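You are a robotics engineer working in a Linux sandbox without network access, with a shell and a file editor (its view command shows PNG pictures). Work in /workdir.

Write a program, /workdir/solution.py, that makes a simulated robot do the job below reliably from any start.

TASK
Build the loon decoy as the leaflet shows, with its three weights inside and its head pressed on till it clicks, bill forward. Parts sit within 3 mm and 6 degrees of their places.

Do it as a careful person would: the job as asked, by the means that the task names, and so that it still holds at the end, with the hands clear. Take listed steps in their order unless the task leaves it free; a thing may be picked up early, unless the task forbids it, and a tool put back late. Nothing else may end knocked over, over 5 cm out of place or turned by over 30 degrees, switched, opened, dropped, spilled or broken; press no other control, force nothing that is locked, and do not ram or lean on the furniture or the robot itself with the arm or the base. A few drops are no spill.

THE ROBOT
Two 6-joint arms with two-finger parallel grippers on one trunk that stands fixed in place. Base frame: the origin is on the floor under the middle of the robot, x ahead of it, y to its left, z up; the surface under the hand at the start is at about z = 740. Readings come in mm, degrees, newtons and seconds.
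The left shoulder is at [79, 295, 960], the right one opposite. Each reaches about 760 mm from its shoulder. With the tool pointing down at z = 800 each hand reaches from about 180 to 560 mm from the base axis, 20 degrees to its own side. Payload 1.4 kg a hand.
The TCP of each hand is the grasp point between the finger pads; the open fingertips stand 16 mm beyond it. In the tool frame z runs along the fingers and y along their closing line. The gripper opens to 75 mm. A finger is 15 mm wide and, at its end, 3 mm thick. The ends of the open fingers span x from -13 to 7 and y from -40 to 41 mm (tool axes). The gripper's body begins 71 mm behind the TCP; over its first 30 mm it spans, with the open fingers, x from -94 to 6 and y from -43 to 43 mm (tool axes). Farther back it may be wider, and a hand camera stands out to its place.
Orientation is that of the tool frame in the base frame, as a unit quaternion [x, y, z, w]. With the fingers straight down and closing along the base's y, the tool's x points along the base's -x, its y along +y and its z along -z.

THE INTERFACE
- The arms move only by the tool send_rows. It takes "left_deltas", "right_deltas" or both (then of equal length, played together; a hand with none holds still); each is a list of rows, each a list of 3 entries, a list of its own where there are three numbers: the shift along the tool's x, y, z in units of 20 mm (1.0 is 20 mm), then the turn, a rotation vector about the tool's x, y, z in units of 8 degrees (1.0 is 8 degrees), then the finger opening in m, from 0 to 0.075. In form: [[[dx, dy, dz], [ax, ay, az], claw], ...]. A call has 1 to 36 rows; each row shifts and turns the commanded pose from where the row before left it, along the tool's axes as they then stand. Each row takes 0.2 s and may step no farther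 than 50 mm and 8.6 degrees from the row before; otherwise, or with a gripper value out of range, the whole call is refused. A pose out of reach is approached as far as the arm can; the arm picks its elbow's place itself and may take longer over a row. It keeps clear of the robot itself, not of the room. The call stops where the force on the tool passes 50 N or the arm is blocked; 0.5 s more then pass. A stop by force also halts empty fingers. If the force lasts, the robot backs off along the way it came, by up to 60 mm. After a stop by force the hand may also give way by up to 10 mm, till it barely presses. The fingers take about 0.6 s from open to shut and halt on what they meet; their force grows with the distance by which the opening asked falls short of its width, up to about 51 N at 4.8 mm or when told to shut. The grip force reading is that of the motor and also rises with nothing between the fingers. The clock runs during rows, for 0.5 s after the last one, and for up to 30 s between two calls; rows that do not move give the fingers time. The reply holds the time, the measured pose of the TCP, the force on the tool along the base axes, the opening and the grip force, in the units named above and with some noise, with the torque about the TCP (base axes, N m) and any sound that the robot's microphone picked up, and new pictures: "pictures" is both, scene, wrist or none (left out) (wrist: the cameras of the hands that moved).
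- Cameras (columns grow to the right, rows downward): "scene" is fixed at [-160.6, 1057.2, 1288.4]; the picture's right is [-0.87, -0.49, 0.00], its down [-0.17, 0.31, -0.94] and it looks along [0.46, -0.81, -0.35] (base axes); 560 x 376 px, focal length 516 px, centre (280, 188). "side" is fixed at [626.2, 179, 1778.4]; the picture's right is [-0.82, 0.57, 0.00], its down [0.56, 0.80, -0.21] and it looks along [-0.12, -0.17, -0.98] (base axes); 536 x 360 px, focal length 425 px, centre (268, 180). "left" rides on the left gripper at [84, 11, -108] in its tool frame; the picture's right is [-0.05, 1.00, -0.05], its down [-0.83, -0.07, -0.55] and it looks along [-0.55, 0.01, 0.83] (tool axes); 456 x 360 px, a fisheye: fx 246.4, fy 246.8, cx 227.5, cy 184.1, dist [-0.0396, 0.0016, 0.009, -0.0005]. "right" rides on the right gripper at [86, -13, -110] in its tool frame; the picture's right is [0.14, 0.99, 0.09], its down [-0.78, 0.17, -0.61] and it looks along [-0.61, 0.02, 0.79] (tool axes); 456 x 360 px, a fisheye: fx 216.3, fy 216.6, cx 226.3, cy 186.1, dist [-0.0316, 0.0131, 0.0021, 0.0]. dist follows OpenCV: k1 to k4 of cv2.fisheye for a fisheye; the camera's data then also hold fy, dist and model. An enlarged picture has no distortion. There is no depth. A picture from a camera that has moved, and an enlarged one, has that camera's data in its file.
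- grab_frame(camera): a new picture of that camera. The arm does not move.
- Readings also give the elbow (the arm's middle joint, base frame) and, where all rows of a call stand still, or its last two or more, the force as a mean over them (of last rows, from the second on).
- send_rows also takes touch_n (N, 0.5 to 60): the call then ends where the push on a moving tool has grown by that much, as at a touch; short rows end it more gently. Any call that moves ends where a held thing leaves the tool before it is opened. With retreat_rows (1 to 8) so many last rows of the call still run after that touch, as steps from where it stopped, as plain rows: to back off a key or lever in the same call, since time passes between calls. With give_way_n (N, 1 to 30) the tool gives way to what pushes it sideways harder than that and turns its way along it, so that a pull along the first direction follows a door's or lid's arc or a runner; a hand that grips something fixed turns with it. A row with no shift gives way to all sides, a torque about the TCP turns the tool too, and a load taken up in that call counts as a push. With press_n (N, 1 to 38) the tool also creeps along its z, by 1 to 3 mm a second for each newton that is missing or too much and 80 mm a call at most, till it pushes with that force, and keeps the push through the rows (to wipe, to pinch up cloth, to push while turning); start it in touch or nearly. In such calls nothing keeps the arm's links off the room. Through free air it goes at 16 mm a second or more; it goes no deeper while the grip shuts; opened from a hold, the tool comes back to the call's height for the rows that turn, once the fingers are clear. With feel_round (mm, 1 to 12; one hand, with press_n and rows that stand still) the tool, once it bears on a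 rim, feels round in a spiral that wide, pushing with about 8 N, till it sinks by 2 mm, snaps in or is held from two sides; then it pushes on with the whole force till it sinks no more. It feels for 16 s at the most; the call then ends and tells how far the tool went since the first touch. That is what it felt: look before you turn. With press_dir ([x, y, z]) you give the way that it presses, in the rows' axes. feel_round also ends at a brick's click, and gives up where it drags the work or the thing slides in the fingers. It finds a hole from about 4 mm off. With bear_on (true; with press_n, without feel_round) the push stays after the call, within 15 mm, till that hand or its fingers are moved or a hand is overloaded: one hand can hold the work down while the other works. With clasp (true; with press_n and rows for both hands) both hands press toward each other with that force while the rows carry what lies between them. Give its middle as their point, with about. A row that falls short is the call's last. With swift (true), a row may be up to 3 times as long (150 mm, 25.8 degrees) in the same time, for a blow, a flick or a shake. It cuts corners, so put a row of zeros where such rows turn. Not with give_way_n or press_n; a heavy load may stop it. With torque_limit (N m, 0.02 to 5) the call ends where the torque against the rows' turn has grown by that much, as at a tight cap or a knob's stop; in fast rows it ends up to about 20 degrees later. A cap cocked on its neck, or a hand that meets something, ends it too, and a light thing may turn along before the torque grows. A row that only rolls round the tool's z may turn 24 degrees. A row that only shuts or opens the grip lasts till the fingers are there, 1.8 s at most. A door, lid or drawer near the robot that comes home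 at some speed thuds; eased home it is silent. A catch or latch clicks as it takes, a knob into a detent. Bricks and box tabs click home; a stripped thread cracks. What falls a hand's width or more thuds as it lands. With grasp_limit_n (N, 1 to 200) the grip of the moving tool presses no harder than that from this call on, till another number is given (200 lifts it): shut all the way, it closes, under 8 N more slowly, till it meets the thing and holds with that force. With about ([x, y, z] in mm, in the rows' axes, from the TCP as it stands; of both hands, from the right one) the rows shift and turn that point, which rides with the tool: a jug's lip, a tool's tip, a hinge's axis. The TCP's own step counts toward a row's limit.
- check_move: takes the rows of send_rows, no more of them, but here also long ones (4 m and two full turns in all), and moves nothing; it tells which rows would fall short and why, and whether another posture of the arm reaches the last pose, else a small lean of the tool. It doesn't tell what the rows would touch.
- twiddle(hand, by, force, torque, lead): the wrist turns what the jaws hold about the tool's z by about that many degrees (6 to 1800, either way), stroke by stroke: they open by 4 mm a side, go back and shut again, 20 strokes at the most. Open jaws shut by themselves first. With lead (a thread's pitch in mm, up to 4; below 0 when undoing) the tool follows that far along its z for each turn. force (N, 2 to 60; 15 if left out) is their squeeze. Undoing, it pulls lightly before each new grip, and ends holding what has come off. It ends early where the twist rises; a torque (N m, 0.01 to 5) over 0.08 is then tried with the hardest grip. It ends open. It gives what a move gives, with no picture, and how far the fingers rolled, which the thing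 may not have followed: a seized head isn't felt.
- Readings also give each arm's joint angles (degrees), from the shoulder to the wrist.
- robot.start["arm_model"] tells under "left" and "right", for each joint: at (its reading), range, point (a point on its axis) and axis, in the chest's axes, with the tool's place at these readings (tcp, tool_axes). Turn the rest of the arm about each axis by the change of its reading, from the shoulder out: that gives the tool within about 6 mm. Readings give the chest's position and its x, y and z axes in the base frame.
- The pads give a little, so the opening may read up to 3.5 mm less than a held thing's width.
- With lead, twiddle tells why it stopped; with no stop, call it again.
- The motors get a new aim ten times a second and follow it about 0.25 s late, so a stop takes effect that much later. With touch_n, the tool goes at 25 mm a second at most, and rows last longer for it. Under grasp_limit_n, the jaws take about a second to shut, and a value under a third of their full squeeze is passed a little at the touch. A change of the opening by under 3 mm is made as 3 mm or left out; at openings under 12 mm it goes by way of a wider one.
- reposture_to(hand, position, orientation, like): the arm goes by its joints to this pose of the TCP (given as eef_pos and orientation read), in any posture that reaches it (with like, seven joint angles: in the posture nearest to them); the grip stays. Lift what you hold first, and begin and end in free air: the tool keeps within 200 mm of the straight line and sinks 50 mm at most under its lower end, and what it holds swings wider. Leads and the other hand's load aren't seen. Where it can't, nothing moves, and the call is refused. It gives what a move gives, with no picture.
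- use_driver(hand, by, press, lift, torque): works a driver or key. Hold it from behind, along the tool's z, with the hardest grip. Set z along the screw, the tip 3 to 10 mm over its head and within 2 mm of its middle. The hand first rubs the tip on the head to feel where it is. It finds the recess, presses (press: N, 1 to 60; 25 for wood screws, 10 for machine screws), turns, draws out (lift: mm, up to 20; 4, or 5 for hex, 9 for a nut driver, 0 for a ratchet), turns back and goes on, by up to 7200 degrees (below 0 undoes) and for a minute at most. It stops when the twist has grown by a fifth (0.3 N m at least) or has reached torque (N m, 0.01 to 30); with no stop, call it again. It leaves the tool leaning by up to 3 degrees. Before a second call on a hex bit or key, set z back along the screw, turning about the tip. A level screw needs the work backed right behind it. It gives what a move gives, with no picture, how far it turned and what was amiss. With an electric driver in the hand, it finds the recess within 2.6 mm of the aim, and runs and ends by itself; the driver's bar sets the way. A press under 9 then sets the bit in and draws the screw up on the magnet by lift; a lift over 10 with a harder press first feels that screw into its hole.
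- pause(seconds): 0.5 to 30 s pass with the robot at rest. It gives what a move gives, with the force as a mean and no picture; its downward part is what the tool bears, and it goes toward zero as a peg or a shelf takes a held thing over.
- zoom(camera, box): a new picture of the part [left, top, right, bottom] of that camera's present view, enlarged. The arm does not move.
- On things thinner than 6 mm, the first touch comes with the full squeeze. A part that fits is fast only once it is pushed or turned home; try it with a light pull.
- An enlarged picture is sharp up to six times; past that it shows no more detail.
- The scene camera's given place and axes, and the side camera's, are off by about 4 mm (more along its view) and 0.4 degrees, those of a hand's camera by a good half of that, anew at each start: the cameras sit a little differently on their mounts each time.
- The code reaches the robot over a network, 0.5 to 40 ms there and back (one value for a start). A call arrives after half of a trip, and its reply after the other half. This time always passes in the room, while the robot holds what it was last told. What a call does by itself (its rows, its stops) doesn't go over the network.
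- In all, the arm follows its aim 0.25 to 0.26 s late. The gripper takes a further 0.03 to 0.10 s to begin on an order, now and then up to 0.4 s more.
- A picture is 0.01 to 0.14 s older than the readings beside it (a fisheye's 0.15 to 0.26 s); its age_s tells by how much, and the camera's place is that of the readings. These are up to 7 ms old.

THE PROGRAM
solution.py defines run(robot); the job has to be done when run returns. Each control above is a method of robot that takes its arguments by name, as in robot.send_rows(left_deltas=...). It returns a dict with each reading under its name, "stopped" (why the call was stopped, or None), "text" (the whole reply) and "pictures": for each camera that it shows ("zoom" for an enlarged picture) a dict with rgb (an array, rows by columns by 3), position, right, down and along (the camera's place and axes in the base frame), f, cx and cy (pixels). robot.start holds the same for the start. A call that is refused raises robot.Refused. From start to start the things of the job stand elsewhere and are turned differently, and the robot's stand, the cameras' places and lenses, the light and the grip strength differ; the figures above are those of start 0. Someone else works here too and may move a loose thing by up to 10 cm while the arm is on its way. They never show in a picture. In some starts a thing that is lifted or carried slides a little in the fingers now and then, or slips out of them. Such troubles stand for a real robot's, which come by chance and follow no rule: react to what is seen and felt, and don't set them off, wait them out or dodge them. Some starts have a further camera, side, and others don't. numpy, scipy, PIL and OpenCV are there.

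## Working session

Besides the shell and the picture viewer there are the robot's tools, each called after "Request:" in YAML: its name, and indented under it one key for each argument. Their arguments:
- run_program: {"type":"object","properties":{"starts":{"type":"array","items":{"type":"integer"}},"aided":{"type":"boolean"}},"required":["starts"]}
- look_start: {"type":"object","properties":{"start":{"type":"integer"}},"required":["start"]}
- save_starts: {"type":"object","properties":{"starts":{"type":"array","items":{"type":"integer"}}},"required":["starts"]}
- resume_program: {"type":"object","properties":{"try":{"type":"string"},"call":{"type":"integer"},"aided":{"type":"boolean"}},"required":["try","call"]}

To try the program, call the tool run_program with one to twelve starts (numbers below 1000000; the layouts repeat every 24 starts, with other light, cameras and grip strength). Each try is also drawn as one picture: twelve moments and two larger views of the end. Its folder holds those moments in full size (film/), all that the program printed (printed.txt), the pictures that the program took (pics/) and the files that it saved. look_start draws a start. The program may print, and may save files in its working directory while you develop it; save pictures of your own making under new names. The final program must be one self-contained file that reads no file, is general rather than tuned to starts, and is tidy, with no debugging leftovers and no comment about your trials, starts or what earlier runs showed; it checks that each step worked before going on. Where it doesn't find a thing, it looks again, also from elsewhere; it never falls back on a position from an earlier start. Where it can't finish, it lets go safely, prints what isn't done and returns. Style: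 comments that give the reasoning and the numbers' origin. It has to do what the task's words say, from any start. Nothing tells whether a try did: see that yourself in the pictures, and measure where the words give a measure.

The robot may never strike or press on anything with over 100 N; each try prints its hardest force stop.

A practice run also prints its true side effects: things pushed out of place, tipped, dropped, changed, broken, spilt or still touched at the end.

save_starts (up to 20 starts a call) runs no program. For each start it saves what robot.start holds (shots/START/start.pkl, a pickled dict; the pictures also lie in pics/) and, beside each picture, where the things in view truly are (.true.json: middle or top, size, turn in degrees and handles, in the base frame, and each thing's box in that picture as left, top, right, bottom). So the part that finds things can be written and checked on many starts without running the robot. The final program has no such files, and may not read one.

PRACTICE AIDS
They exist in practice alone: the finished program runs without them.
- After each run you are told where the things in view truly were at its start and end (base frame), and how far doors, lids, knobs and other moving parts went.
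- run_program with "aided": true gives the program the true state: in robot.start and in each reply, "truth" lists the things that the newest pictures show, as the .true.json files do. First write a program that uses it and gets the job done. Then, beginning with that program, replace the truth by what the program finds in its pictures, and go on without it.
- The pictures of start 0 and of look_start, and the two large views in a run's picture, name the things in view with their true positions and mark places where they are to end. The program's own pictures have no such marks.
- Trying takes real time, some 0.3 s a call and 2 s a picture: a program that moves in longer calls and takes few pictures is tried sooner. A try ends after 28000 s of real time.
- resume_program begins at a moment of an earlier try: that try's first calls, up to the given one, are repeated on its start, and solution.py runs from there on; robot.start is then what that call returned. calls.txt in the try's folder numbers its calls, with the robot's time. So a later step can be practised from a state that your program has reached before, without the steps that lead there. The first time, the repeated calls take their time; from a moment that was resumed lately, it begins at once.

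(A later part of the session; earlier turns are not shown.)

```bash
cd /workdir && cat src/50_arm.py src/55_kit.py
```

```text
# ---------------------------------------------------------------------------
# What is known: one Kalman filter holds the arms' errors, the table's height and the places of
# the things. Every look at a thing that lies flat on the table thus also calibrates the arm.
# ---------------------------------------------------------------------------
class Estimate:
    def __init__(self):
        self.x, self.covariance = np.zeros(0), np.zeros((0, 0))

    def add(self, values, sigmas):
        """Takes on new unknowns and returns their slots."""
        slots = len(self.x) + np.arange(len(sigmas))
        self.x = np.pad(self.x, (0, len(slots)))
        self.covariance = np.pad(self.covariance, (0, len(slots)))
        self.reset(slots, values, sigmas)
        return slots

    def reset(self, slots, values, sigmas):
        self.x[slots] = values
        self.covariance[slots] = self.covariance[:, slots] = 0
        self.covariance[slots, slots] = np.square(sigmas)

    def fade(self, slots, kept, sigmas):
        """Keeps only a share of what is known of errors that change by themselves."""
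        self.x[slots] *= kept
        self.covariance[slots] *= kept
        self.covariance[:, slots] *= kept
        self.covariance[slots, slots] += (1 - kept ** 2) * np.square(sigmas)

    def slopes(self, predict, slots, pivot):
        """How the pose that predict() gives changes with each unknown."""
        mean, H = predict(), np.zeros((6, len(self.x)))
        for slot in slots:
            self.x[slot] += 0.01
            H[:, slot] = step_between(mean, predict(), pivot) / 0.01
            self.x[slot] -= 0.01
        return H

    def update(self, H, prior, step, weight):
        """Takes in a fit that ended a step away from its prior, with the picture's weight."""
        link = self.covariance @ H.T
        self.x += link @ np.linalg.solve(prior, step)
        self.covariance -= link @ weight @ inv(np.eye(6) + prior @ weight) @ link.T
        self.covariance = (self.covariance + self.covariance.T) / 2


class Setback(Exception):
    """A step didn't work; it can be tried again after a new look."""


# How much an arm's errors change with its posture: six joints (degrees) and a shift (mm).
PLAY = [0.15, 0.15, 0.25, 0.5, 0.5, 0.5, 0.8, 0.8, 0.8]


class Arm:
    """One arm with its hand. It takes true poses and turns them into what its motors read."""

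    def __init__(self, robot, side, estimate):
        self.robot, self.side, self.estimate = robot, side, estimate
        self.chain = Chain(robot.start, side)
        # Unknown are the joints' offsets and the hand's shift, their play, and the camera's shift.
        self.slots = estimate.add(0, [0.7, 0.7, 1.2, 3, 2, 2, 3, 3, 5] + PLAY + [2.5, 2.5, 3])
        self.read(robot.start)
        self.opening, self.last_look = 75.0, self.joints
        self.mount = inv(self.reading) @ View(robot.start["pictures"][side]).pose

    def read(self, reply):
        self.reply = reply
        self.reading = pose(Rotation.from_quat(reply[self.side + "_orientation"]).as_matrix(),
                            reply[self.side + "_eef_pos"])
        self.joints = self.chain.inverse(self.reading)[0]
        self.width = reply[self.side + "_grip_width"]

    def errors(self):
        """The joints' offsets, and a shift that leaves the hand's first place nearly as read."""
        offsets, moved = np.split(self.estimate.x[self.slots[:18]].reshape(2, 9).sum(0), [6])
        swung = self.chain.forward(self.chain.at + offsets) - self.chain.home
        return offsets, moved - swung[:3, 3]

    def pose_at(self, joints):
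        offsets, moved = self.errors()
        return shift(moved) @ self.chain.forward(joints + offsets)

    @property
    def pose(self):
        return self.pose_at(self.joints)

    @property
    def camera(self):
        """The camera's pose in the tool's frame."""
        return shift(self.estimate.x[self.slots[18:]]) @ self.mount

    def solve(self, T):
        """The joint readings that give true tool poses T, and their slack."""
        offsets, moved = self.errors()
        joints, stretch = self.chain.inverse(shift(-moved) @ T)
        return joints - offsets, self.chain.slack(joints - offsets, stretch)

    def follow(self, path, rest=0, **options):
        """Goes through a list of joint readings, then rests some rows. True unless it was stopped.

        Rows add to the commanded pose and the path starts at the measured one, so each move also
        makes up for the way by which the soft joints had fallen short.
        """
        poses = self.chain.forward(np.vstack([self.joints, *path]))
        rows = []
        for step in inv(poses[:-1]) @ poses[1:]:
            swing = rotvec(step[:3, :3])
            count = int(max(norm(step[:3, 3]) / 45, np.degrees(norm(swing)) / 8)) + 1
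            rows += [[(step[:3, 3] @ rot(swing * k / count) / count / 20).tolist(),
                      (np.degrees(swing) / count / 8).tolist()] for k in range(count)]
        rows = [row + [self.opening / 1000] for row in rows + [[[0, 0, 0], [0, 0, 0]]] * rest]
        for first in range(0, len(rows), 36):
            self.read(self.robot.send_rows(**{self.side + "_deltas": rows[first:first + 36]},
                                           **options))
            if self.reply["stopped"]:
                return False
        return True

    def move(self, T, pace=20, rest=0, **options):
        """Goes straight to T, at pace mm a row."""
        here = self.pose
        way, swing = T[:3, 3] - here[:3, 3], rotvec(here[:3, :3].T @ T[:3, :3])
        count = int(max(norm(way), 200 * norm(swing)) / pace) + 1
        share = np.arange(1, count + 1)[:, None] / count
        line = pose(here[:3, :3] @ rot(share * swing), here[:3, 3] + share * way)
        return self.follow(self.solve(line)[0], rest, **options)

    def settle(self, T, mm=0.6):
        """Closes in on T. The joints stick, so about half a mm is the best that they do."""
        for _ in range(6):
            if norm((T - self.pose)[:3, 3]) < mm:
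                break
            if not self.move(T):
                raise Setback("the arm was stopped: " + self.reply["stopped"])

    def grip(self, opening):
        """Sets the opening. The fingers may start 0.5 s late, and then need 0.6 s."""
        self.opening = float(np.clip(opening, 0, 75))
        self.follow([], rest=3)

    def look(self):
        """A picture from the hand, after a rest because the pictures lag behind the readings."""
        self.follow([], rest=1, pictures="wrist")
        kept = 0.97 * np.exp(-norm(self.joints - self.last_look) / 60)
        self.estimate.fade(self.slots[9:18], kept, PLAY)
        self.last_look = self.joints
        return View(self.reply["pictures"][self.side])

    def zoom(self, view, points):
        """An enlarged picture of these points of the camera's frame."""
        uv = np.clip(view.project(points), 0, view.size)
        half = np.maximum(np.ptp(uv, axis=0) / 2 + 12, 30)
        middle = (uv.min(0) + uv.max(0)) / 2
        area = np.clip([middle - half, middle + half], 0, view.size).ravel()
        return View(self.robot.zoom(camera=self.side, box=area.tolist())["pictures"]["zoom"])


# ---------------------------------------------------------------------------
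# The kit: how each part may lie, where it belongs and how it can be held.
# ---------------------------------------------------------------------------
DOWN = turn(Y, 180)  # the tool pointing down, with its camera toward -x
PAD = shift([0, 0, 10])  # the middle of the pads' ends in the tool's frame
ROUND = 15  # the period that stands for a round part with two equal ends


def lying(shape, up):
    """The pose of a shape that lies on the origin with this direction of its own up."""
    up = unit(up)
    T = turn(unit(np.cross(up, Z) + 1e-9 * X), degrees_between(up, Z))
    points = apply(T, shape.points)
    low, high = points.min(0), points.max(0)
    return shift(-np.r_[(low + high)[:2] / 2, low[2]]) @ T


def pinches(xs, zs, yaws, tilts=range(-25, 56, 5)):
    """Tool poses in a part's frame, with the pads at (x, 0, z). Tilts lower the camera's side."""
    x, z, yaw, tilt = np.array(list(itertools.product(xs, zs, yaws, tilts)), float).T
    return shift(np.c_[x, 0 * x, z]) @ turn(Z, yaw) @ turn(Y, -tilt) @ DOWN @ inv(PAD)


class Kind:
    """A kind of part.

    ups lists its directions that may be up when it lies free, the usual one first; it looks the
    same after a turn by period degrees. It is width mm thick where it is held, and meets its peg
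    or well entry mm above its seat.
    """

    def __init__(self, name, ups, period, width=0, entry=0, grasps=None):
        self.name, self.shape = name, SHAPES[name]
        self.rests = [lying(self.shape, up) for up in ups]
        self.period, self.width, self.entry, self.grasps = period, width, entry, grasps
        self.dark = self.shape.solids[0].tone in (DARK, CHECKED)
        self.clear = 0.7 if name == "weight" else 0.78  # share of its edges that a true match has
        self.alike = turn(Z, np.arange(0, 360, period))
        if period == ROUND:
            over = shift(2 * self.shape.centre) @ turn(X, 180)
            self.alike = np.concatenate([self.alike, over @ self.alike])


HULL = Kind("hull", [Z], 360)
WINGS = [Kind(name, [Z, side * Y, -Z, -side * Y], 360, 32, 18,
              pinches((-40, -25, -10, 5), (9.5, 12.5), (0, 180)))
         for name, side in (("wing+", 1), ("wing-", -1))]
WEIGHT = Kind("weight", [Z, X], ROUND, 22, WELL_DEPTH,
              pinches([0], (18, 21.5), [0], range(-60, 66, 5)))
TAIL = Kind("tail", [Z, Y, -Y, [-0.06, 0, -1], X], 360, 38.7, 18,
            pinches((-22, -12, -2), (10, 13, 16), (0, 180)))
BACK = Kind("back", [Z, Y, -Z], 180, 41.4, 25, pinches((-30, -15, 0, 15, 30), (30, 32.5), [0]))
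COLLAR = Kind("collar", [Z, X], ROUND, 45.2, 36, pinches([0], (9.5, 12.5), [0], range(-60, 66, 5)))
HEAD = Kind("head", [[0.215, 0.976, 0.035], [0.215, -0.976, 0.035], Z], 360, 38, 20,
            np.concatenate([pinches([0], [16], (0, 180)),
                            pinches([0], [11], (78, 68, -68, -78), range(-110, -39, 5)),
                            pinches([0], [11], (-102, 102), range(85, 136, 5))]))

# The leaflet's steps after the hull, with each part's seat in the hull's frame.
STEPS = ([(WINGS[0], (14.9, 39.5, DECK)), (WINGS[1], (14.9, -39.5, DECK))]
         + [(WEIGHT, (x, 0, DECK - WELL_DEPTH)) for x in WELLS]
         + [(TAIL, (110.2, 0, DECK)), (BACK, (2, 0, DECK)), (COLLAR, (NECK, 0, DECK)),
            (HEAD, (NECK, 0, DECK + 16))])
```

```bash
cd /workdir && cat src/60_world.py
```

```text
# ---------------------------------------------------------------------------
# The things on the table, and how they are found and followed.
# ---------------------------------------------------------------------------
class Table:
    def __init__(self, estimate):
        self.estimate, self.slots = estimate, estimate.add(740, [7])

    @property
    def pose(self):
        return shift(Z * self.estimate.x[self.slots])


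class Thing:
    """A part. Its pose is told from its carrier: table, arm or decoy; None while it is lost."""

    def __init__(self, kind, estimate):
        self.kind, self.shape, self.estimate = kind, kind.shape, estimate
        self.slots, self.carrier, self.last_place = estimate.add(0, np.zeros(6)), None, None

    def put(self, carrier, T, mm, degrees):
        self.carrier, self.nominal = carrier, T
        self.estimate.reset(self.slots, 0, np.zeros(6))
        self.doubt(mm, degrees)

    def doubt(self, mm, degrees):
        sigmas = np.r_[np.broadcast_to(mm, 3), np.broadcast_to(degrees, 3)]
        self.estimate.covariance[self.slots, self.slots] += sigmas ** 2

    @property
    def local(self):
        moved, turned = np.split(self.estimate.x[self.slots], 2)
        return pose(rot(np.radians(turned)) @ self.nominal[:3, :3], self.nominal[:3, 3] + moved)

    @property
    def pose(self):
        return self.carrier.pose @ self.local


class Sighting(Fit):
    """A fit of a thing in a picture from an arm's hand, near where the thing is expected."""

    def __init__(self, world, arm, view, thing, mm=0, turns=(0,), axis=None):
        def predict():
            return inv(arm.pose @ arm.camera) @ thing.pose

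        self.estimate, shape, mean = world.estimate, thing.shape, predict()
        slots = np.unique(np.r_[arm.slots, thing.slots, thing.carrier.slots, world.table.slots])
        self.slopes = self.estimate.slopes(predict, slots, shape.centre)
        self.prior = self.slopes @ self.estimate.covariance @ self.slopes.T + spread(0.3, 0.25)
        others, guess = world.others(arm, thing), mean
        if mm:
            turned = turn(thing.pose[2, :3] if axis is None else axis, np.array(turns))
            guesses = mean @ shift(shape.centre) @ turned @ shift(-shape.centre)
            guess = slide(view, shape, guesses, mm, others)[0][1]
        super().__init__(view, shape, guess, (mean, self.prior), others, (6, 4, 2, 2))
        self.step = step_between(mean, self.pose, shape.centre)
        self.surprise = np.sqrt(self.step @ np.linalg.solve(self.prior, self.step))

    def accept(self):
        self.estimate.update(self.slopes, self.prior, self.step, self.weight)


# A grid over all of the table that the arms reach.
CELL = 5.0
GRID = np.moveaxis(np.mgrid[120:860:CELL, -760:700:CELL, 0:1], 0, -1)[:, :, 0]
FLAT = np.array([1, 1, 0.005]), np.array([0.03, 0.03, 1])  # how a thing on the table can be off


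class World:
    def __init__(self, robot):
        self.estimate = Estimate()
        self.table = Table(self.estimate)
        self.arms = [Arm(robot, side, self.estimate) for side in ("left", "right")]
        self.decoy = Thing(HULL, self.estimate)
        self.things = [self.decoy] + [Thing(kind, self.estimate) for kind, _ in STEPS]
        self.fingertips = Thing(HULL, self.estimate)
        self.overviews, self.clutter = [], np.full(GRID.shape[:2], -99.0)

    def known(self, but=None):
        return [thing for thing in self.things if thing.carrier and thing is not but]

    def others(self, arm, but=None):
        """The hand and the known things, as (shape, pose in the frame of the hand's camera)."""
        eye = inv(arm.pose @ arm.camera)
        return ([(fingers(round(arm.width)), inv(arm.camera))]
                + [(thing.shape, eye @ thing.pose) for thing in self.known(but)])

    def blobs(self, arm, view, kind):
        """Places on the table that are darker or paler than their surroundings, as kind is."""
        height = apply(kind.rests[0], kind.shape.centre)[2]
        eye = inv(arm.pose @ arm.camera) @ self.table.pose
        points = apply(eye, GRID + height * Z)
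        red, _, blue = np.moveaxis(np.log(view.sample(view.rgb, points) + 8), -1, 0)
        sign = -cv2.erode(red, np.ones((3, 3))) if kind.dark else blue - red
        size = min(kind.shape.radius / 3, 14 if kind.dark else 35) / CELL
        blob = ndimage.gaussian_filter(sign, size) - ndimage.gaussian_filter(sign, 2.5 * size)
        steep = dot(unit(points), eye[:3, 2]) < -0.6
        top = (blob == ndimage.maximum_filter(blob, 7)) & view.shows(points) & steep
        top &= blob > (0.06 if kind.dark else 0.02)
        return GRID[top][np.argsort(-blob[top])][:int(3 + 400 / kind.shape.radius)]

    def candidates(self, arm, view, thing, rests):
        """Fits of a lost thing to places where it may be lying, the likeliest first."""
        kind, shape = thing.kind, thing.shape
        others, eye = self.others(arm), inv(arm.pose @ arm.camera) @ self.table.pose
        bare, slid, fits = view.without(others), [], []
        for place in self.blobs(arm, bare, kind):
            for rest in rests:
                period = kind.period if abs(rest[2, 2]) > 0.9 else 360
                yaws = np.arange(0, period, 10 if shape.radius > 70 else 15)
                slid += slide(bare, shape, eye @ shift(place) @ turn(Z, yaws) @ rest,
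                              min(shape.radius * 0.7, 55))[:3]
        for score, T in sorted(slid, key=lambda pair: -pair[0])[:8 * len(rests)]:
            if score > 0.2:
                loose = spread([20, 20, 12], [2, 2, 10], (inv(T) @ eye)[:3, :3])
                fits.append(Fit(view, shape, T, (T, loose), others, (4, 3, 2)))
        fits = [fit for fit in fits if fit.support > 0.6 and fit.shown > 0.5]
        return sorted(fits, key=lambda fit: -fit.support)

    def search(self, arm, any_way_up):
        """Looks for the lost things in a picture from where the hand is, the biggest first."""
        view = arm.look()
        self.overviews.append((arm, arm.joints, view))
        self.glance(arm, view, 45)
        lost = [thing for thing in self.things if not thing.carrier]
        for kind in sorted({thing.kind for thing in lost}, key=lambda k: (-k.shape.radius, k.name)):
            wanted, tried = [thing for thing in lost if thing.kind is kind], []
            rests = kind.rests if any_way_up else kind.rests[:1]
            for fit in self.candidates(arm, view, wanted[0], rests):
                place = apply(fit.pose, wanted[0].shape.centre)
                close_up = next((v for p, v in tried if norm(p - place) < 12), None)
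                if wanted and (close_up or len(tried) < len(wanted) + 2):
                    close_up = close_up or arm.zoom(view, apply(fit.pose, wanted[0].shape.points))
                    tried += [(place, close_up)] * all(v is not close_up for _, v in tried)
                    if self.identify(arm, close_up, wanted[0], fit.pose):
                        wanted.pop(0)

    def lay(self, thing, T, mm, degrees, sight=Z):
        """Takes a thing to lie on the table, about as in T but moved along a line of sight."""
        T = inv(self.table.pose) @ T
        T, rest = max(itertools.product(T @ thing.kind.alike, thing.kind.rests),
                      key=lambda pair: dot(pair[0][2, :3], pair[1][2, :3]))
        flat = turn(Z, np.degrees(rotvec(T[:3, :3] @ rest[:3, :3].T)[2])) @ rest
        way = apply(T, thing.shape.centre) - apply(flat, thing.shape.centre)
        thing.put(self.table, shift(way - sight * way[2] / sight[2]) @ flat,
                  mm * FLAT[0], degrees * FLAT[1])

    def identify(self, arm, view, thing, T):
        """Takes a candidate for the thing if an enlarged picture bears it out."""
        camera = arm.pose @ arm.camera
        self.lay(thing, camera @ T, 50, 10, camera[:3, :3] @ apply(T, thing.shape.centre))
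        seen = Sighting(self, arm, view, thing, 6)
        if seen.support > thing.kind.clear and seen.shown > 0.5 and seen.surprise < 4.5:
            seen.accept()
        else:
            thing.carrier = None
        return bool(thing.carrier)

    def track(self, arm, view, thing, mm=25):
        """Corrects a known thing's pose by a picture. False if it isn't seen near its place."""
        for reach in (0, mm):
            seen = Sighting(self, arm, view, thing, reach, (-12, -8, -4, 0, 4, 8, 12))
            if seen.support > thing.kind.clear - (0.15 if reach else 0.05):
                break
        else:
            return False
        if seen.surprise > 4.5:  # it has been pushed a little
            thing.doubt(15 * FLAT[0], 8 * FLAT[1])
            seen = Sighting(self, arm, view, thing, mm, (-12, -8, -4, 0, 4, 8, 12))
        if seen.surprise < 6:
            seen.accept()
        return seen.surprise < 6

    def glance(self, arm, view, mm=25, but=None):
        """Follows the things that lie in plain view, and notes those that have gone."""
        for thing in self.known(but):
            T = inv(arm.pose @ arm.camera) @ thing.pose
            centre = apply(T, thing.shape.centre)
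            if thing.carrier is self.table and view.shows(centre) and norm(centre) < 520:
                trace = Trace(view, thing.shape, T, self.others(arm, thing))
                if trace.visible.sum() > max(0.7 * trace.whole, 45):
                    if not self.track(arm, view, thing, mm) and norm(centre) < 280:
                        self.lose(thing)

    def lose(self, thing):
        thing.last_place, thing.carrier = thing.pose[:3, 3], None

    def calibrate(self, arm, view):
        """Finds the camera's true place on the hand from the fingers in its picture."""
        self.fingertips.shape = fingers(round(arm.width, 1))
        self.fingertips.put(arm, np.eye(4), 0.3, 0)
        seen = Sighting(self, arm, view, self.fingertips, 8)
        if seen.support > 0.75 and seen.shown > 0.5:
            seen.accept()

    def map_clutter(self):
        """Maps how far (mm) each place lies inside what is neither bare table nor a known part."""
        odd, seen = np.zeros((2,) + GRID.shape[:2])
        near = np.min([norm(GRID - thing.pose[:3, 3] * [1, 1, 0]) for thing in self.known()], 0) < 150
        for arm, joints, view in self.overviews:
            eye = inv(arm.pose_at(joints) @ arm.camera)
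            points = apply(eye @ self.table.pose, GRID)
            hiding = [(fingers(0), inv(arm.camera))] + [(t.shape, eye @ t.pose) for t in self.known()]
            valid = view.shows(points) & (view.sample(view.cover(hiding), points) == 0)
            valid &= dot(unit(points), eye[:3, 2]) < -0.6
            if (valid & near).sum() > 500:
                red, green, blue = np.moveaxis(np.log(view.sample(view.rgb, points) + 8), -1, 0)
                dark, cool, pale = (c - np.median(c[valid & near]) for c in (-red, green - red, blue - red))
                odd += valid & ((dark > 0.9) | (cool > 0.25) | (pale > 0.35))
                seen += valid
        filled = ndimage.binary_opening((odd > 0) & (2 * odd >= seen), np.ones((2, 2)))
        self.clutter = CELL * (ndimage.distance_transform_edt(filled)
                               - ndimage.distance_transform_edt(~filled))
```

```bash
cd /workdir && cat src/70_plan.py
```

```text
# ---------------------------------------------------------------------------
# Planning: which hand takes a part how, and where it is set down to be taken anew.
# Costs are in points; about one point stands for a lean of the tool by three degrees.
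# ---------------------------------------------------------------------------
HOVER = 65  # the hand looks at a thing from this far above its place


def placed(poses, points):
    return points @ np.swapaxes(poses[..., :3, :3], -1, -2) + poses[..., None, :3, 3]


class Room:
    """The things to keep clear of. Each reaches down to the table, as the hand comes from above."""

    def __init__(self, world, things):
        self.floor, self.clutter = world.table.pose[2, 3], world.clutter
        tops = [apply(T, solid.points) for T, shape in [(t.pose, t.shape) for t in things]
                for solid in shape.solids]
        self.solids = [Solid(np.vstack([top, top * [1, 1, 0] + (self.floor - 50) * Z]), DARK)
                       for top in tops]

    def clearance(self, points, limit=20.0):
        flat = points.reshape(-1, 3)
        out = np.full(len(flat), limit)
        for solid in self.solids:
            near = np.flatnonzero(flat[:, 2] < solid.points[:, 2].max() + limit)
            for axis, values in enumerate(solid.points.T[:2]):
                near = near[(flat[near, axis] > values.min() - limit)
                            & (flat[near, axis] < values.max() + limit)]
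            for some in np.array_split(near, len(near) // 5000 + 1):
                out[some] = np.minimum(out[some], solid.distance(flat[some]))
        return out.reshape(points.shape[:-1])

    def intrusion(self, points):
        """How deep points may be in the clutter: pins of 60 mm, or a leaflet that leans back."""
        cells = np.moveaxis((points - GRID[0, 0])[..., :2] / CELL, -1, 0)
        inside = ndimage.map_coordinates(self.clutter, cells, order=1, mode="nearest") + 6
        height = np.clip(1.4 * inside, 70, 200)
        return np.clip(np.minimum(inside, self.floor + height - points[..., 2]), 0, 40)

    def rate(self, arm, tools, opening):
        """The cost of working with the tool in each of these poses; inf where it can't."""
        cost = np.full(tools.shape[:-2], np.inf)
        able = (tools[..., 2, 2] < -0.55) & (np.abs(tools[..., 2, 1]) < (0.37 if opening else 1))
        slack = np.minimum(arm.solve(tools[able])[1], arm.solve(shift(HOVER * Z) @ tools[able])[1])
        able[able] = slack > 3
        tools, slack, hand = tools[able], slack[slack > 3], hand_points(opening)
        points = placed(tools, hand)
        margin = 0.06 * np.maximum(norm(hand) - 35, 0)  # a tool 3 degrees off moves far points more
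        room = (self.clearance(points) - margin).min(-1)
        above = (points[..., 2] - margin).min(-1) - self.floor
        lean = degrees_between(tools[:, :3, 2], -Z)
        cost[able] = np.where(
            (room > 0.5) & (above > 2),
            0.3 * lean + 0.8 * np.maximum(lean - 35, 0) + 1.5 * np.maximum(15 - slack, 0)
            + np.maximum(7 - room, 0) ** 2 + 3 * self.intrusion(points).max(-1)
            + (100 * np.abs(tools[:, 2, 1]) if opening else 0), np.inf)
        return cost

    def best_tools(self, arm, poses, grasps, departures, opening):
        """For each grasp, the least cost and its tool pose over a part's equivalent poses.

        A departure is (yaw, roll, pitch, lift, cost): the tool is turned about its pads and lifted.
        """
        exact, tools = poses[:, None] @ grasps, []
        pad, across = (exact @ PAD)[..., :3, 3], exact[..., :3, 1].reshape(-1, 3)
        for yaw, roll, pitch, lift, _ in departures:
            R = rot(np.radians(yaw) * Z) @ rot(np.radians(roll * np.cross(across, Z) + pitch * across))
            tools.append(pose(R.reshape(pad.shape + (3,)) @ exact[..., :3, :3], pad + lift * Z))
        tools = np.concatenate(tools) @ inv(PAD)
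        extra = np.repeat([departure[-1] for departure in departures], len(poses))
        cost = self.rate(arm, tools, opening) + extra[:, None]
        return cost.min(0), tools[cost.argmin(0), np.arange(len(grasps))]


# Fingers that shut a little askew pull a loose part straight. A part that is let go leaning a
# little rocks upright, and one that is on its pegs or in its well drops the last few mm.
EXACT = [(0, 0, 0, 0, 0)]
ASKEW = [(yaw, roll, 0, 0.5 * abs(roll), 2.5 * abs(yaw) + abs(roll))
         for yaw in (0, -10, 10) for roll in (0, -7, 7)]
LEANING = [(0, 0, pitch, 0.35 * abs(pitch), 2 * abs(pitch)) for pitch in (0, -8, 8, -15, 15)]
EARLY = [(0, 0, 0, lift, 3 * lift) for lift in (0, 3, 6)]
SET_DOWN = 45  # the cost of setting a part down and taking it anew


class Plan:
    """The cheapest way of one part to its seat, as things lie now."""

    def __init__(self, world, part, seat):
        self.world, self.part, self.kind = world, part, part.kind
        self.room, self.seat = Room(world, world.known(part)), world.decoy.pose @ seat
        grasps = self.kind.grasps
        pads = (grasps @ PAD)[:, :3, 3]
        self.awkward = 0.2 * np.abs(pads[:, 0] - pads[:, 0].mean()) + 2 * (pads[:, 2] - pads[:, 2].min())
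        # For each arm and grasp, the cost from holding the part so to having it seated.
        self.onward = np.array([self.seating(arm, grasps)[0] for arm in world.arms]) + self.awkward
        self.stops = None

    def taking(self, arm, T, departures=EXACT):
        return self.room.best_tools(arm, T @ self.kind.alike, self.kind.grasps, departures,
                                    self.kind.width + 14)

    def seating(self, arm, grasps):
        return self.room.best_tools(arm, self.seat @ self.kind.alike, grasps, EARLY,
                                    self.kind.width + 6)

    def leaving(self, arm, T, grasps):
        standing = self.kind in (WEIGHT, COLLAR, HEAD) and T[2, 2] > 0.9
        return self.room.best_tools(arm, T @ self.kind.alike, grasps,
                                    LEANING if standing else EXACT, self.kind.width + 14)

    def free_poses(self):
        """Poses on bare table, near the middles of the two arms' ranges and of their overlap."""
        places = GRID[18:90:6, 50:255:6].reshape(-1, 3) + self.room.floor * Z
        rests = self.kind.rests if self.kind is HEAD else self.kind.rests[:1]
        for rest, yaw in itertools.product(rests, range(0, self.kind.period, 30)):
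            points = apply(rest, self.part.shape.points)
            low, high = points.min(0), points.max(0)
            ground = box(np.linspace(low[0], high[0], 9), np.linspace(low[1], high[1], 4), [5])
            poses = shift(places) @ turn(Z, yaw)
            points = placed(poses, ground)
            cost = (20 * (35 - self.room.clearance(points, 35.0).min(-1))
                    + 200 * self.room.intrusion(points).max(-1))
            for middle in ((330, 0), (380, 220), (380, -220), (330, -400)):
                best = np.argmin(cost + norm(places[:, :2] - middle))
                if cost[best] < 400:
                    yield poses[best] @ rest

    def add_stops(self):
        """Lets the part be set down on its way, up to three times."""
        arms, grasps = self.world.arms, self.kind.grasps
        self.stops = list(self.free_poses())
        take = np.array([[self.taking(arm, T)[0] for arm in arms] for T in self.stops])
        leave = np.array([[self.leaving(arm, T, grasps)[0] for arm in arms] for T in self.stops])
        for _ in range(3 if self.stops else 0):
            self.from_stop = SET_DOWN + (take + self.onward).min((1, 2))
            by_stop = (leave + self.from_stop[:, None, None]).min(0) + self.awkward
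            self.onward = np.minimum(self.onward, by_stop)

    def pick(self):
        """The arm, the grasp and the tool's pose to take the part with; None if there is none."""
        departures = EXACT if self.kind in (WEIGHT, COLLAR) else ASKEW
        costs, tools = zip(*(self.taking(arm, self.part.pose, departures) for arm in self.world.arms))
        if np.isinf(costs).all():
            return None
        if np.min(costs + self.onward) > np.min(costs) + np.min(self.onward) + SET_DOWN + 10:
            self.add_stops()
        total = costs + self.onward
        a, g = np.unravel_index(total.argmin(), total.shape)
        if np.isinf(total[a, g]):
            return None
        self.cost = total[a, g]
        return self.world.arms[a], self.kind.grasps[g], tools[a][g]

    def place(self, arm):
        """For the part as the arm holds it: whether it goes to its seat, and the tool's pose."""
        grasp = inv(self.part.local)[None]
        (cost,), (tool,) = self.seating(arm, grasp)
        ways = [(cost, True, tool)]
        if cost > np.min(self.onward) + SET_DOWN + 30:
            if self.stops is None:
                self.add_stops()
            for T, rest_of_way in zip(self.stops, self.from_stop):
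                (cost,), (tool,) = self.leaving(arm, T, grasp)
                ways.append((cost + min(rest_of_way, 1000), False, tool))
        cost, seated, tool = min(ways, key=lambda way: way[0])
        return seated, tool if np.isfinite(cost) else None

    def slides(self):
        """Ways to shove the part along the table: (contact, direction, length, pose after)."""
        T, shape = self.part.pose, self.part.shape
        points = apply(T, shape.points)
        ground = points * [1, 1, 0] + (self.room.floor + 11) * Z
        body = Solid(np.vstack([ground - 9 * Z, ground + 9 * Z]), DARK)
        for way in circle(1, 0, n=18):
            side = np.cross(Z, way)
            for lever in np.array([-0.7, -0.35, 0, 0.35, 0.7]) * np.ptp(ground @ side) / 2:
                behind = body.centre + lever * side - 200 * way
                contact = behind + way * body.entry(behind, way[None], 0)
                face = body.planes[np.argmax(body.planes @ np.r_[contact, 1]), :3]
                moved = np.eye(4)
                for length in range(5, 76 if dot(face, way) < -0.92 else 0, 5):
                    # The part trails the finger as friction lets it: it turns as if its weight
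                    # lay on a ring of half its radius.
                    finger = apply(moved, contact)
                    arm_ = finger - apply(moved, body.centre)
                    swing = np.cross(arm_, 5 * way) / (dot(arm_, arm_) + shape.radius ** 2 / 4)
                    moved = nudged(np.eye(4), np.r_[5 * way, swing], finger) @ moved
                    now = apply(moved, ground[::3])
                    if (self.room.clearance(now).min() < 0 or self.room.intrusion(now).max()
                            > self.room.intrusion(ground[::3]).max() + 2):
                        break
                    if length % 15 == 0:
                        yield contact, way, length, moved @ T

    def shove(self):
        """The arm, first and last tool pose of a shove that brings the part into a hand's range."""
        arms, slides = self.world.arms, list(self.slides())
        pads = (self.kind.alike[:, None] @ self.kind.grasps).reshape(-1, 4, 4)

        def promise(T):
            tools = T @ pads
            tools = tools[tools[:, 2, 2] < min(-0.85, tools[:, 2, 2].min() + 0.1)]
            return -2 * min(max(arm.solve(tools)[1].max() for arm in arms), 25)

        slides.sort(key=lambda slide_: promise(slide_[3]) + 0.2 * slide_[2])
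        yaw, lean, roll = np.array(list(itertools.product(
            range(-90, 91, 15), range(0, 56, 9), range(-90, 91, 45))), float).T
        attitudes = turn(Z, yaw) @ turn(Y, -lean) @ turn(Z, roll) @ DOWN @ inv(PAD)
        whole, ways = Room(self.world, self.world.known()), []
        for contact, way, length, T in slides:
            after = min(min(self.taking(arm, T)[0].min() for arm in arms), 300 + promise(T))
            first = shift(contact - np.outer((15, 25, 35), way) + 2 * Z)[:, None] @ attitudes
            last = shift(way * (length + 8)) @ first
            for arm in arms:
                cost = (whole.rate(arm, first, 0) + self.room.rate(arm, last, 0)) / 2
                best = np.unravel_index(cost.argmin(), cost.shape)
                if np.isfinite(cost[best]):
                    ways.append((cost[best] + after + 0.2 * length, arm, first[best], last[best], T))
            if len(ways) > 15:
                break
        return min(ways, key=lambda way: way[0])[1:] if ways else None
```

```bash
cd /workdir && cat src/80_job.py src/90_run.py exp/devtail.py
```

```text
# ---------------------------------------------------------------------------
# The job.
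# ---------------------------------------------------------------------------
PARK = np.array([-75.0, 0, 100, 70, 90, 0])  # joint angles with the hand high and out to its side
LOOKOUTS = ((400, -50), (610, -80), (600, -380), (340, -380), (360, 230), (610, 230))
GUARD = 14  # N; a move that meets this much has touched something. Friction alone reads up to 10.


class Stuck(Exception):
    """The job can't go on."""


def lifted(T, mm):
    return shift(mm * Z) @ T


class Job:
    def __init__(self, robot):
        self.world = World(robot)
        self.decoy, self.table = self.world.decoy, self.world.table
        self.arm = self.world.arms[1]  # the arm at work; the other one is parked
        self.taken_at = None  # the tool's pose where it took what it holds
        self.done = 0

    def held(self):
        return next((thing for thing in self.world.things if thing.carrier is self.arm), None)

    # Moves ------------------------------------------------------------------

    def check(self, arrived):
        """Raises a setback if a move was stopped, or if the load has left the fingers."""
        part = self.held()
        if part and self.arm.width < 8:
            self.world.lose(part)
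            raise Setback(f"the {part.kind.name} slipped out of the fingers")
        if not arrived:
            raise Setback(self.arm.reply["stopped"])

    def travel(self, arm, T):
        """Goes up as far as needed, swings over and comes down to T."""
        part = self.held() if arm is self.arm else None
        room, points = Room(self.world, self.world.known(part)), hand_points(max(arm.width, arm.opening))
        if part:
            points = np.vstack([points, apply(part.local, part.shape.points)])
        ways = []
        for height in room.floor + np.arange(60, 270, 20):
            ends = [lifted(end, max(height - end[2, 3], 0)) for end in (arm.pose, T)]
            (first, last), slack = arm.solve(np.array(ends))
            path = np.linspace(first, last, int(np.abs(last - first).max() / 4) + 2)
            swept = placed(arm.pose_at(np.linspace(first, last, 2 * len(path))), points)
            cost = (10 * (20 - room.clearance(swept).min()) + 5 * room.intrusion(swept).max()
                    + 10 * max(room.floor + 20 - swept[..., 2].min(), 0)
                    + 0.3 * height + 50 * max(1 - slack.min(), 0))
            ways.append((cost, ends, path))
        _, (up, over), path = min(ways, key=lambda way: way[0])
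        if up[2, 3] > arm.pose[2, 3] + 2:
            self.check(arm.move(up))
        self.check(arm.follow(path[1:]))
        self.check(arm.move(T))

    def use(self, arm):
        """Makes arm the one at work and gets the other one out of its way."""
        for other in self.world.arms:
            if other is not arm:
                self.park(other)
        self.arm = arm

    def park(self, arm):
        if np.abs(arm.joints - PARK).max() > 5:
            self.travel(arm, arm.pose_at(np.r_[arm.joints[0], PARK[1:]]))
            self.check(arm.follow(np.linspace(arm.joints, PARK, 22)[1:]))

    def reach(self, T, newtons=GUARD):
        """Goes slowly toward T until it is there or something is in the way; True if it is there."""
        for _ in range(4):
            before = self.arm.pose
            arrived = self.arm.move(T, 5, touch_n=newtons)
            self.check(True)
            # A stop may be the joints' friction, so it only counts if the tool gets no farther.
            if arrived or norm((self.arm.pose - before)[:3, 3]) < 1.5:
                break
        return norm((T - self.arm.pose)[:3, 3]) < 4

    # Looking ------------------------------------------------------------------

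    def look_over(self, spot, distance, yaw, any_way_up):
        """Searches the table round a spot from above, with the hand turned by about yaw."""
        yaws, lean, toward = np.array(list(itertools.product(
            range(-120, 121, 30), range(0, 46, 9), range(0, 360, 30))), float).T
        # The spot is put 20 degrees off the tool's z, where the fingers don't hide it.
        sights = (self.table.pose @ shift([*spot[:2], 0]) @ turn(Z, toward) @ turn(Y, lean)
                  @ shift(distance * Z) @ turn(Z, yaws - toward) @ turn(Y, 20) @ DOWN)
        ways = []
        for arm in [self.arm] if self.held() else self.world.arms:
            tools = sights @ shift(-arm.camera[:3, 3])
            able = (arm.solve(tools)[1] > 5) & (tools[:, 2, 3] > self.table.pose[2, 3] + 165)
            cost = lean + 0.25 * np.abs(yaws - yaw) + 10 * (arm is not self.arm) + 1000 * ~able
            ways.append((cost.min(), arm, tools[cost.argmin()]))
        cost, arm, tool = min(ways, key=lambda way: way[0])
        if cost < 1000:
            self.use(arm)
            self.travel(arm, tool)
            arm.grip(0)
            self.world.search(arm, any_way_up)

    def survey(self):
        for arm in self.world.arms:
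            self.world.calibrate(arm, arm.look())
        for spot in LOOKOUTS:
            self.look_over(spot, 410, 0, False)
        self.find(HULL)
        self.world.map_clutter()

    def find(self, kind):
        """A part of this kind. A lost one is sought where it was, then all over from other sides."""
        parts = [thing for thing in self.world.things if thing.kind is kind]
        near = [(part.last_place, distance, yaw, True) for distance, yaw in ((340, 0), (400, 90))
                for part in parts if part.last_place is not None]
        all_over = [(spot, distance, yaw, True)
                    for distance, yaw in ((350, -70), (330, 70)) for spot in LOOKOUTS]
        for lookout in near + all_over + [None]:
            found = [part for part in parts if part.carrier]
            if found:
                return self.held() if self.held() in found else found[0]
            if lookout:
                self.look_over(*lookout)
        raise Stuck(f"the {kind.name} is nowhere to be seen")

    def sight(self, view, thing):
        if not self.world.track(self.arm, view, thing):
            self.world.lose(thing)
            raise Setback(f"the {thing.kind.name} isn't where it was")

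    def sight_held(self, view):
        """Finds how the part sits in the fingers; it may have slid or swung since the last look."""
        part = self.held()
        local = part.local
        for mm, degrees, swings in ((0, 1.5, [0]), (20, 10, range(-40, 41, 5))):
            part.doubt(0.7 + mm / 2, degrees)
            seen = Sighting(self.world, self.arm, view, part, mm, swings, local[1, :3])
            if seen.support > part.kind.clear - (0.15 if mm else 0):
                return seen.accept()
        self.put_back()
        raise Setback(f"the {part.kind.name} isn't properly in the fingers")

    # Handling -------------------------------------------------------------------

    def approach(self, part, tool):
        """Brings the hand down to a pose that was planned at a part, steering by the part."""
        arm, relative = self.arm, inv(part.pose) @ tool
        self.travel(arm, lifted(tool, HOVER))
        view = arm.look()
        if arm.width > 20:
            self.world.calibrate(arm, view)
        self.world.glance(arm, view, but=part)
        self.sight(view, part)
        self.check(arm.move(lifted(part.pose @ relative, 35)))
        self.sight(arm.look(), part)
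        tool = part.pose @ relative
        arm.settle(lifted(tool, 28), 1)
        if not self.reach(tool):
            self.world.lose(part)
            raise Setback(f"the fingers met something on their way to the {part.kind.name}")
        arm.move(tool, touch_n=GUARD)

    def pick(self, part, arm, grasp, tool):
        self.use(arm)
        width, room = part.kind.width, Room(self.world, self.world.known())
        arm.opening = max(np.arange(width + 8, min(width + 27, 75), 3.0), key=lambda opening:
                          room.clearance(apply(tool, hand_points(opening))).min() + 0.02 * opening)
        self.approach(part, tool)
        askew = degrees_between(tool[:3, 1], (part.pose @ part.kind.alike @ grasp)[:, :3, 1]).min() > 4
        arm.grip(0)
        if askew and arm.width > width + 0.5:
            arm.grip(arm.width + 5)
            arm.grip(0)
        if not width - 6 < arm.width < width + 7:
            arm.grip(width + 14)
            self.world.lose(part)
            raise Setback(f"the fingers missed the {part.kind.name}")
        self.taken_at = arm.pose
        part.put(arm, inv(grasp), 2, 5 if askew else 2)
        self.check(arm.move(lifted(arm.pose, HOVER), 12))
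        self.sight_held(arm.look())

    def release(self, spare):
        self.arm.grip(self.arm.width + spare)
        self.arm.grip(self.arm.opening)

    def set_down(self, tool):
        """Lowers the held part on to the table at about this pose of the tool, and lets it go."""
        arm, part = self.arm, self.held()
        lowest = apply(inv(self.table.pose) @ tool @ part.local, part.shape.points)[:, 2].min()
        self.check(arm.move(lifted(tool, 20 - lowest)))
        self.reach(lifted(tool, -lowest - 0.5))
        self.release(14)
        self.world.lay(part, part.pose, 5, 6)
        self.check(arm.move(lifted(arm.pose, HOVER), 10))

    def put_back(self):
        arm, part = self.arm, self.held()
        self.travel(arm, lifted(self.taken_at, HOVER))
        self.reach(self.taken_at)
        self.release(14)
        self.world.lose(part)
        arm.move(lifted(arm.pose, HOVER), 10)

    def shove(self, part, arm, first, last, after):
        """Pushes a part along the table with the shut fingers."""
        self.use(arm)
        arm.opening = 0.0
        self.approach(part, first)
        self.reach(last @ inv(first) @ arm.pose)
        self.check(arm.move(shift(6 * unit((first - last)[:3, 3])) @ arm.pose))
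        self.world.lay(part, after, 15, 12)
        self.check(arm.move(lifted(arm.pose, HOVER), 12))

    def insert(self, part, seat, tool):
        """Steers the held part over its seat, with both in one picture, and lowers it in."""
        arm, kind, decoy = self.arm, part.kind, self.decoy
        planned = inv(decoy.pose) @ tool @ part.local
        seat = min(seat @ kind.alike, key=lambda T: np.abs(T - planned)[:3, :3].sum())
        early = (planned - seat)[2, 3]

        def aim(height, aside=(0, 0)):
            return decoy.pose @ shift([*aside, height]) @ seat @ inv(part.local)

        def height():
            return (inv(decoy.pose) @ part.pose - seat)[2, 3]

        self.travel(arm, aim(kind.entry + 35))
        for aside in ((0, 0), (0, 0), (1.5, 0), (-1.5, 0), (0, 1.5), (0, -1.5)):
            for gap in (12, 5, 4, 4):
                view = arm.look()
                self.check(True)
                self.sight_held(view)
                self.sight(view, decoy)
                if norm((aim(early) - tool)[:3, 3]) > 25 or arm.solve(aim(0))[1] < 0:
                    raise Setback("the way to the seat has changed")
                miss = norm((aim(height(), aside) - arm.pose)[:3, 3])
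                arm.settle(aim(kind.entry + gap, aside))
                if gap < 12 and miss < 1.2:
                    break
            self.reach(aim(early - 1.5, aside))
            decoy.doubt(1.5 * FLAT[0], FLAT[1])
            if height() < kind.entry - 5:
                return seat
            self.check(arm.move(aim(kind.entry + 14)))
        raise Setback(f"the {kind.name} doesn't go on to its seat")

    def press_home(self, part):
        arm = self.arm
        for newtons in (25, 38):
            arm.move(lifted(arm.pose, -20), 2, touch_n=newtons)
            if "click" in arm.reply["text"]:
                break

    def confirm(self, part, seat):
        """Lets go of the part, sees that it sits in its place, and counts it to the decoy."""
        arm, decoy = self.arm, self.decoy
        self.release(7)
        part.put(decoy, seat, 3, 3)
        self.check(arm.move(lifted(arm.pose, 50), 8))
        view = arm.look()
        seen = self.world.track(arm, view, decoy) and self.world.track(arm, view, part, 10)
        off = inv(seat) @ part.local
        if not seen or norm(off[:3, 3]) > 3 or degrees_between(off[:3, 2], Z) > 6:
            self.world.lose(part)
            raise Setback(f"the {part.kind.name} doesn't sit in its place")
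        decoy.shape += part.shape.moved(part.local if part.kind is BACK else seat)
        self.world.things.remove(part)

    # The steps ------------------------------------------------------------------

    def advance(self, kind, seat):
        """Brings a part one stage nearer to its seat. True once it is there."""
        self.find(HULL)
        part = self.find(kind)
        self.find(HULL)
        plan = Plan(self.world, part, seat)
        if part is not self.held():
            choice = plan.pick()
            if not choice:
                choice = plan.shove()
                if not choice:
                    raise Stuck(f"no hand can get at the {kind.name}")
                self.shove(part, *choice)
                return False
            self.pick(part, *choice)
        if not self.decoy.carrier:
            return False
        to_seat, tool = plan.place(self.arm)
        if tool is None:
            self.put_back()
        elif to_seat:
            seat = self.insert(part, seat, tool)
            if kind is HEAD:
                self.press_home(part)
            self.confirm(part, seat)
            return True
        else:
            self.travel(self.arm, lifted(tool, HOVER))
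            self.sight_held(self.arm.look())
            self.set_down(tool)
        return False

    def back_off(self):
        """Gets the hand up and away from whatever it was doing."""
        arm = self.arm
        arm.move(lifted(arm.pose, max(self.table.pose[2, 3] + 130 - arm.pose[2, 3], 10)), 10)

    def build(self):
        self.survey()
        for kind, seat in STEPS:
            for _ in range(12):
                try:
                    if self.advance(kind, shift(seat)):
                        break
                except Setback as setback:
                    print(f"Trying again: {setback}")
                    self.back_off()
            else:
                raise Stuck(f"the {kind.name} could not be fitted")
            self.done += 1

    def finish(self):
        if self.held():
            self.put_back()
        self.back_off()
        self.park(self.arm)


def run(robot):
    job = Job(robot)
    try:
        job.build()
    except (Stuck, Setback, robot.Refused) as reason:
        left = ", ".join(kind.name for kind, _ in STEPS[job.done:])
        print(f"Not finished: {reason}. Still to fit: {left}.")
    job.finish()


# ---- dev instrumentation (not part of the final program)
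import pickle,time,traceback,os
np.set_printoptions(precision=1,suppress=True,linewidth=200)
_LOG=open('log.txt','w'); _N=[0]; _S=dict(view=None,fits=[],calls=0,job=None,truth={})
def log(*a): print(*a,file=_LOG,flush=True)
def _flush():
    v=_S['view']
    if v is None: return
    im=(255*(np.clip(np.float32(v.picture['rgb'])[:,:,::-1],0,255)/255.)**.75).astype(np.uint8); im=cv2.resize(im,None,fx=2,fy=2,interpolation=cv2.INTER_CUBIC)
    for f in dict(_S['fits']).values():
        for p,o in zip(f.trace.uv[f.trace.visible],f.found): cv2.circle(im,tuple((((p+.5)*2-.5)*8).astype(int)),8,(0,255,0) if o>.5 else (0,0,255),-1,cv2.LINE_AA,3)
    cv2.imwrite(f'k{_N[0]:03d}.jpg',im); _S.update(view=None,fits=[])
def _wrap(cls,name,before=None,after=None):
    f=getattr(cls,name)
    def g(self,*a,**k):
        if before: before(self,*a,**k)
        r=f(self,*a,**k)
        if after: after(self,r,*a,**k)
        return r
    setattr(cls,name,g)
def _new(self,v,*a): _flush(); _N[0]+=1; _S['view']=v; v.n=_N[0]
_wrap(Arm,'look',after=_new); _wrap(Arm,'zoom',after=_new)
def _sg(self,r,world,arm,view,thing,mm=0,*a,**k):
    n='tips' if thing is world.fingertips else thing.kind.name
    if view is _S['view']: _S['fits'].append((id(thing),self))
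    log(f'      k{view.n} {n} mm{mm} sup {self.support:.2f} sh {self.shown:.2f} sur {self.surprise:.1f}',self.step[:3],np.degrees(self.step[3:]))
_wrap(Sighting,'__init__',after=_sg)
def _p(T): return f'{T[:3,3].round()} yaw {np.degrees(np.arctan2(T[1,0],T[0,0])):.0f} tilt {degrees_between(T[:3,2],Z):.0f}'
def _at(): return f'[c{_S["calls"]} cpu{time.process_time():.0f}]'
_wrap(World,'identify',after=lambda s,r,arm,v,t,T:r and log('    FOUND',t.kind.name,_p(t.pose)))
_wrap(World,'lose',before=lambda s,t:log('    LOSE',t.kind.name))
def _cl(s,r):
    im=np.repeat(np.uint8(255-120*(s.clutter>0))[...,None],3,2)
    for t in s.known():
        for p in ((apply(t.pose,t.shape.points)-GRID[0,0])/CELL).round().astype(int): cv2.circle(im,(int(p[1]),int(p[0])),0,(255,0,0))
    for t in _S['truth'].values():
        if 'reel' in t['name']: p=((np.array(t['centre'])-GRID[0,0])/CELL).round().astype(int); cv2.circle(im,(int(p[1]),int(p[0])),1,(0,0,255))
    cv2.imwrite('clutter.png',im[::-1,::-1])
_wrap(World,'map_clutter',after=_cl)
_wrap(Job,'__init__',after=lambda s,r,*a:_S.update(job=s))
_wrap(Job,'advance',before=lambda s,k,seat:log('ADVANCE',k.name,_at()))
_wrap(Job,'look_over',before=lambda s,*a:log('  look_over',*a,_at()))
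_wrap(Job,'pick',before=lambda s,p,arm,g,tool:log('  pick',arm.side,_p(p.pose),'| tool',_p(tool@DOWN),f'roll {np.degrees(tool[2,1]):.0f} pad',(g@PAD)[:3,3],f'slack {arm.solve(tool)[1]:.0f}',_at()),after=lambda s,r,*a:log('    width',s.arm.width))
_wrap(Job,'set_down',before=lambda s,tool:log('  set_down',_p(tool@s.held().local),'| tool',_p(tool@DOWN),_at()))
_wrap(Job,'put_back',before=lambda s:log('  put_back',_at()))
_wrap(Job,'shove',before=lambda s,p,arm,a,b,T:log('  shove',arm.side,_p(p.pose),'->',_p(T),'| tool',_p(a@DOWN),(b-a)[:3,3],_at()))
_wrap(Job,'insert',before=lambda s,p,seat,tool:log('  insert tool',_p(tool@DOWN),f'slack {s.arm.solve(tool)[1]:.0f}',_at()))
def _rc(s,r,T,*a):
    p=s.held(); log('    reach',r,(s.arm.pose-T)[:3,3],*(['in hull',(inv(s.decoy.pose)@p.pose)[:3,3]] if p and s.decoy.carrier else []),'F',s.arm.reply[s.arm.side+'_wrist_force'])
_wrap(Job,'reach',after=_rc)
_wrap(Job,'confirm',after=lambda s,r,p,seat:log('  SEATED',p.kind.name,(p.local-seat)[:3,3],_at()))
_wrap(Setback,'__init__',before=lambda s,*a:log('  SETBACK',*a,_at()))
_wrap(Stuck,'__init__',before=lambda s,*a:log('STUCK',*a,_at()))
class _Robot:
    def __init__(s,r): s.r=r; s.start={k:v for k,v in r.start.items() if k!='truth'}; s.Refused=r.Refused; s.rec=[]
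    def __getattr__(s,n):
        def f(**k):
            r=getattr(s.r,n)(**k); _S['calls']+=1
            tr=r.pop('truth',None); s.rec.append((n,r,tr))
            for t in tr or []: _S['truth'][t['name'],tuple(t['centre'])]=t
            ex=[l for l in r['text'].split('\n') if not l.startswith(('left','right','chest','time_s')) and 'pic' not in l]
            if n=='send_rows' and ex: log('    !',' | '.join(ex)[:150].replace('the force on the tool changed by as much as was asked','touch').split('; the commanded')[0])
            return r
        return f
_run=run
def run(robot):
    R=_Robot(robot)
    for t in robot.start.get('truth',[]): _S['truth'][t['name'],tuple(t['centre'])]=t
    try: _run(R)
    except Exception: log('CRASH',traceback.format_exc()); print('CRASH')
    _flush(); tr={}; j=_S['job']; pickle.dump((R.start,R.rec),open('rec.pkl','wb'))
    for c in ('scene','side'):
        if c not in robot.start['pictures'] or not j.decoy.carrier: continue
        v=View(robot.start['pictures'][c]); p=apply(inv(v.pose),j.decoy.pose[:3,3]+[0,0,55]); u=v.project(p); h=v.scale(p)*np.array([200,150])
        r=robot.zoom(camera=c,box=np.clip([u-h,u+h],0,v.size).ravel().tolist()); cv2.imwrite(f'end_{c}.jpg',r['pictures']['zoom']['rgb'][:,:,::-1])
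        for t in r.get('truth',[]): tr[t['name'],tuple(t['centre'])]=t
    h=[t for t in tr.values() if 'hull' in t['name']]
    if h:
        H=inv(shift([*h[0]['centre'][:2],h[0]['foot_top_z'][0]])@turn(Z,h[0]['yaw']))
        log('TRUTH','; '.join(f"{t['name'].split()[-1][:4]} {apply(H,np.r_[t['centre'][:2],t['foot_top_z'][0]]).round().astype(int)} {(t['yaw']-h[0]['yaw']+180)%360-180:.0f}/{t.get('tilt')}" for t in tr.values() if t['name'].split()[-1] in('wing','weight','tail','back','collar','head')))
    log('END done',j.done,_at(),'pics',_N[0])
```

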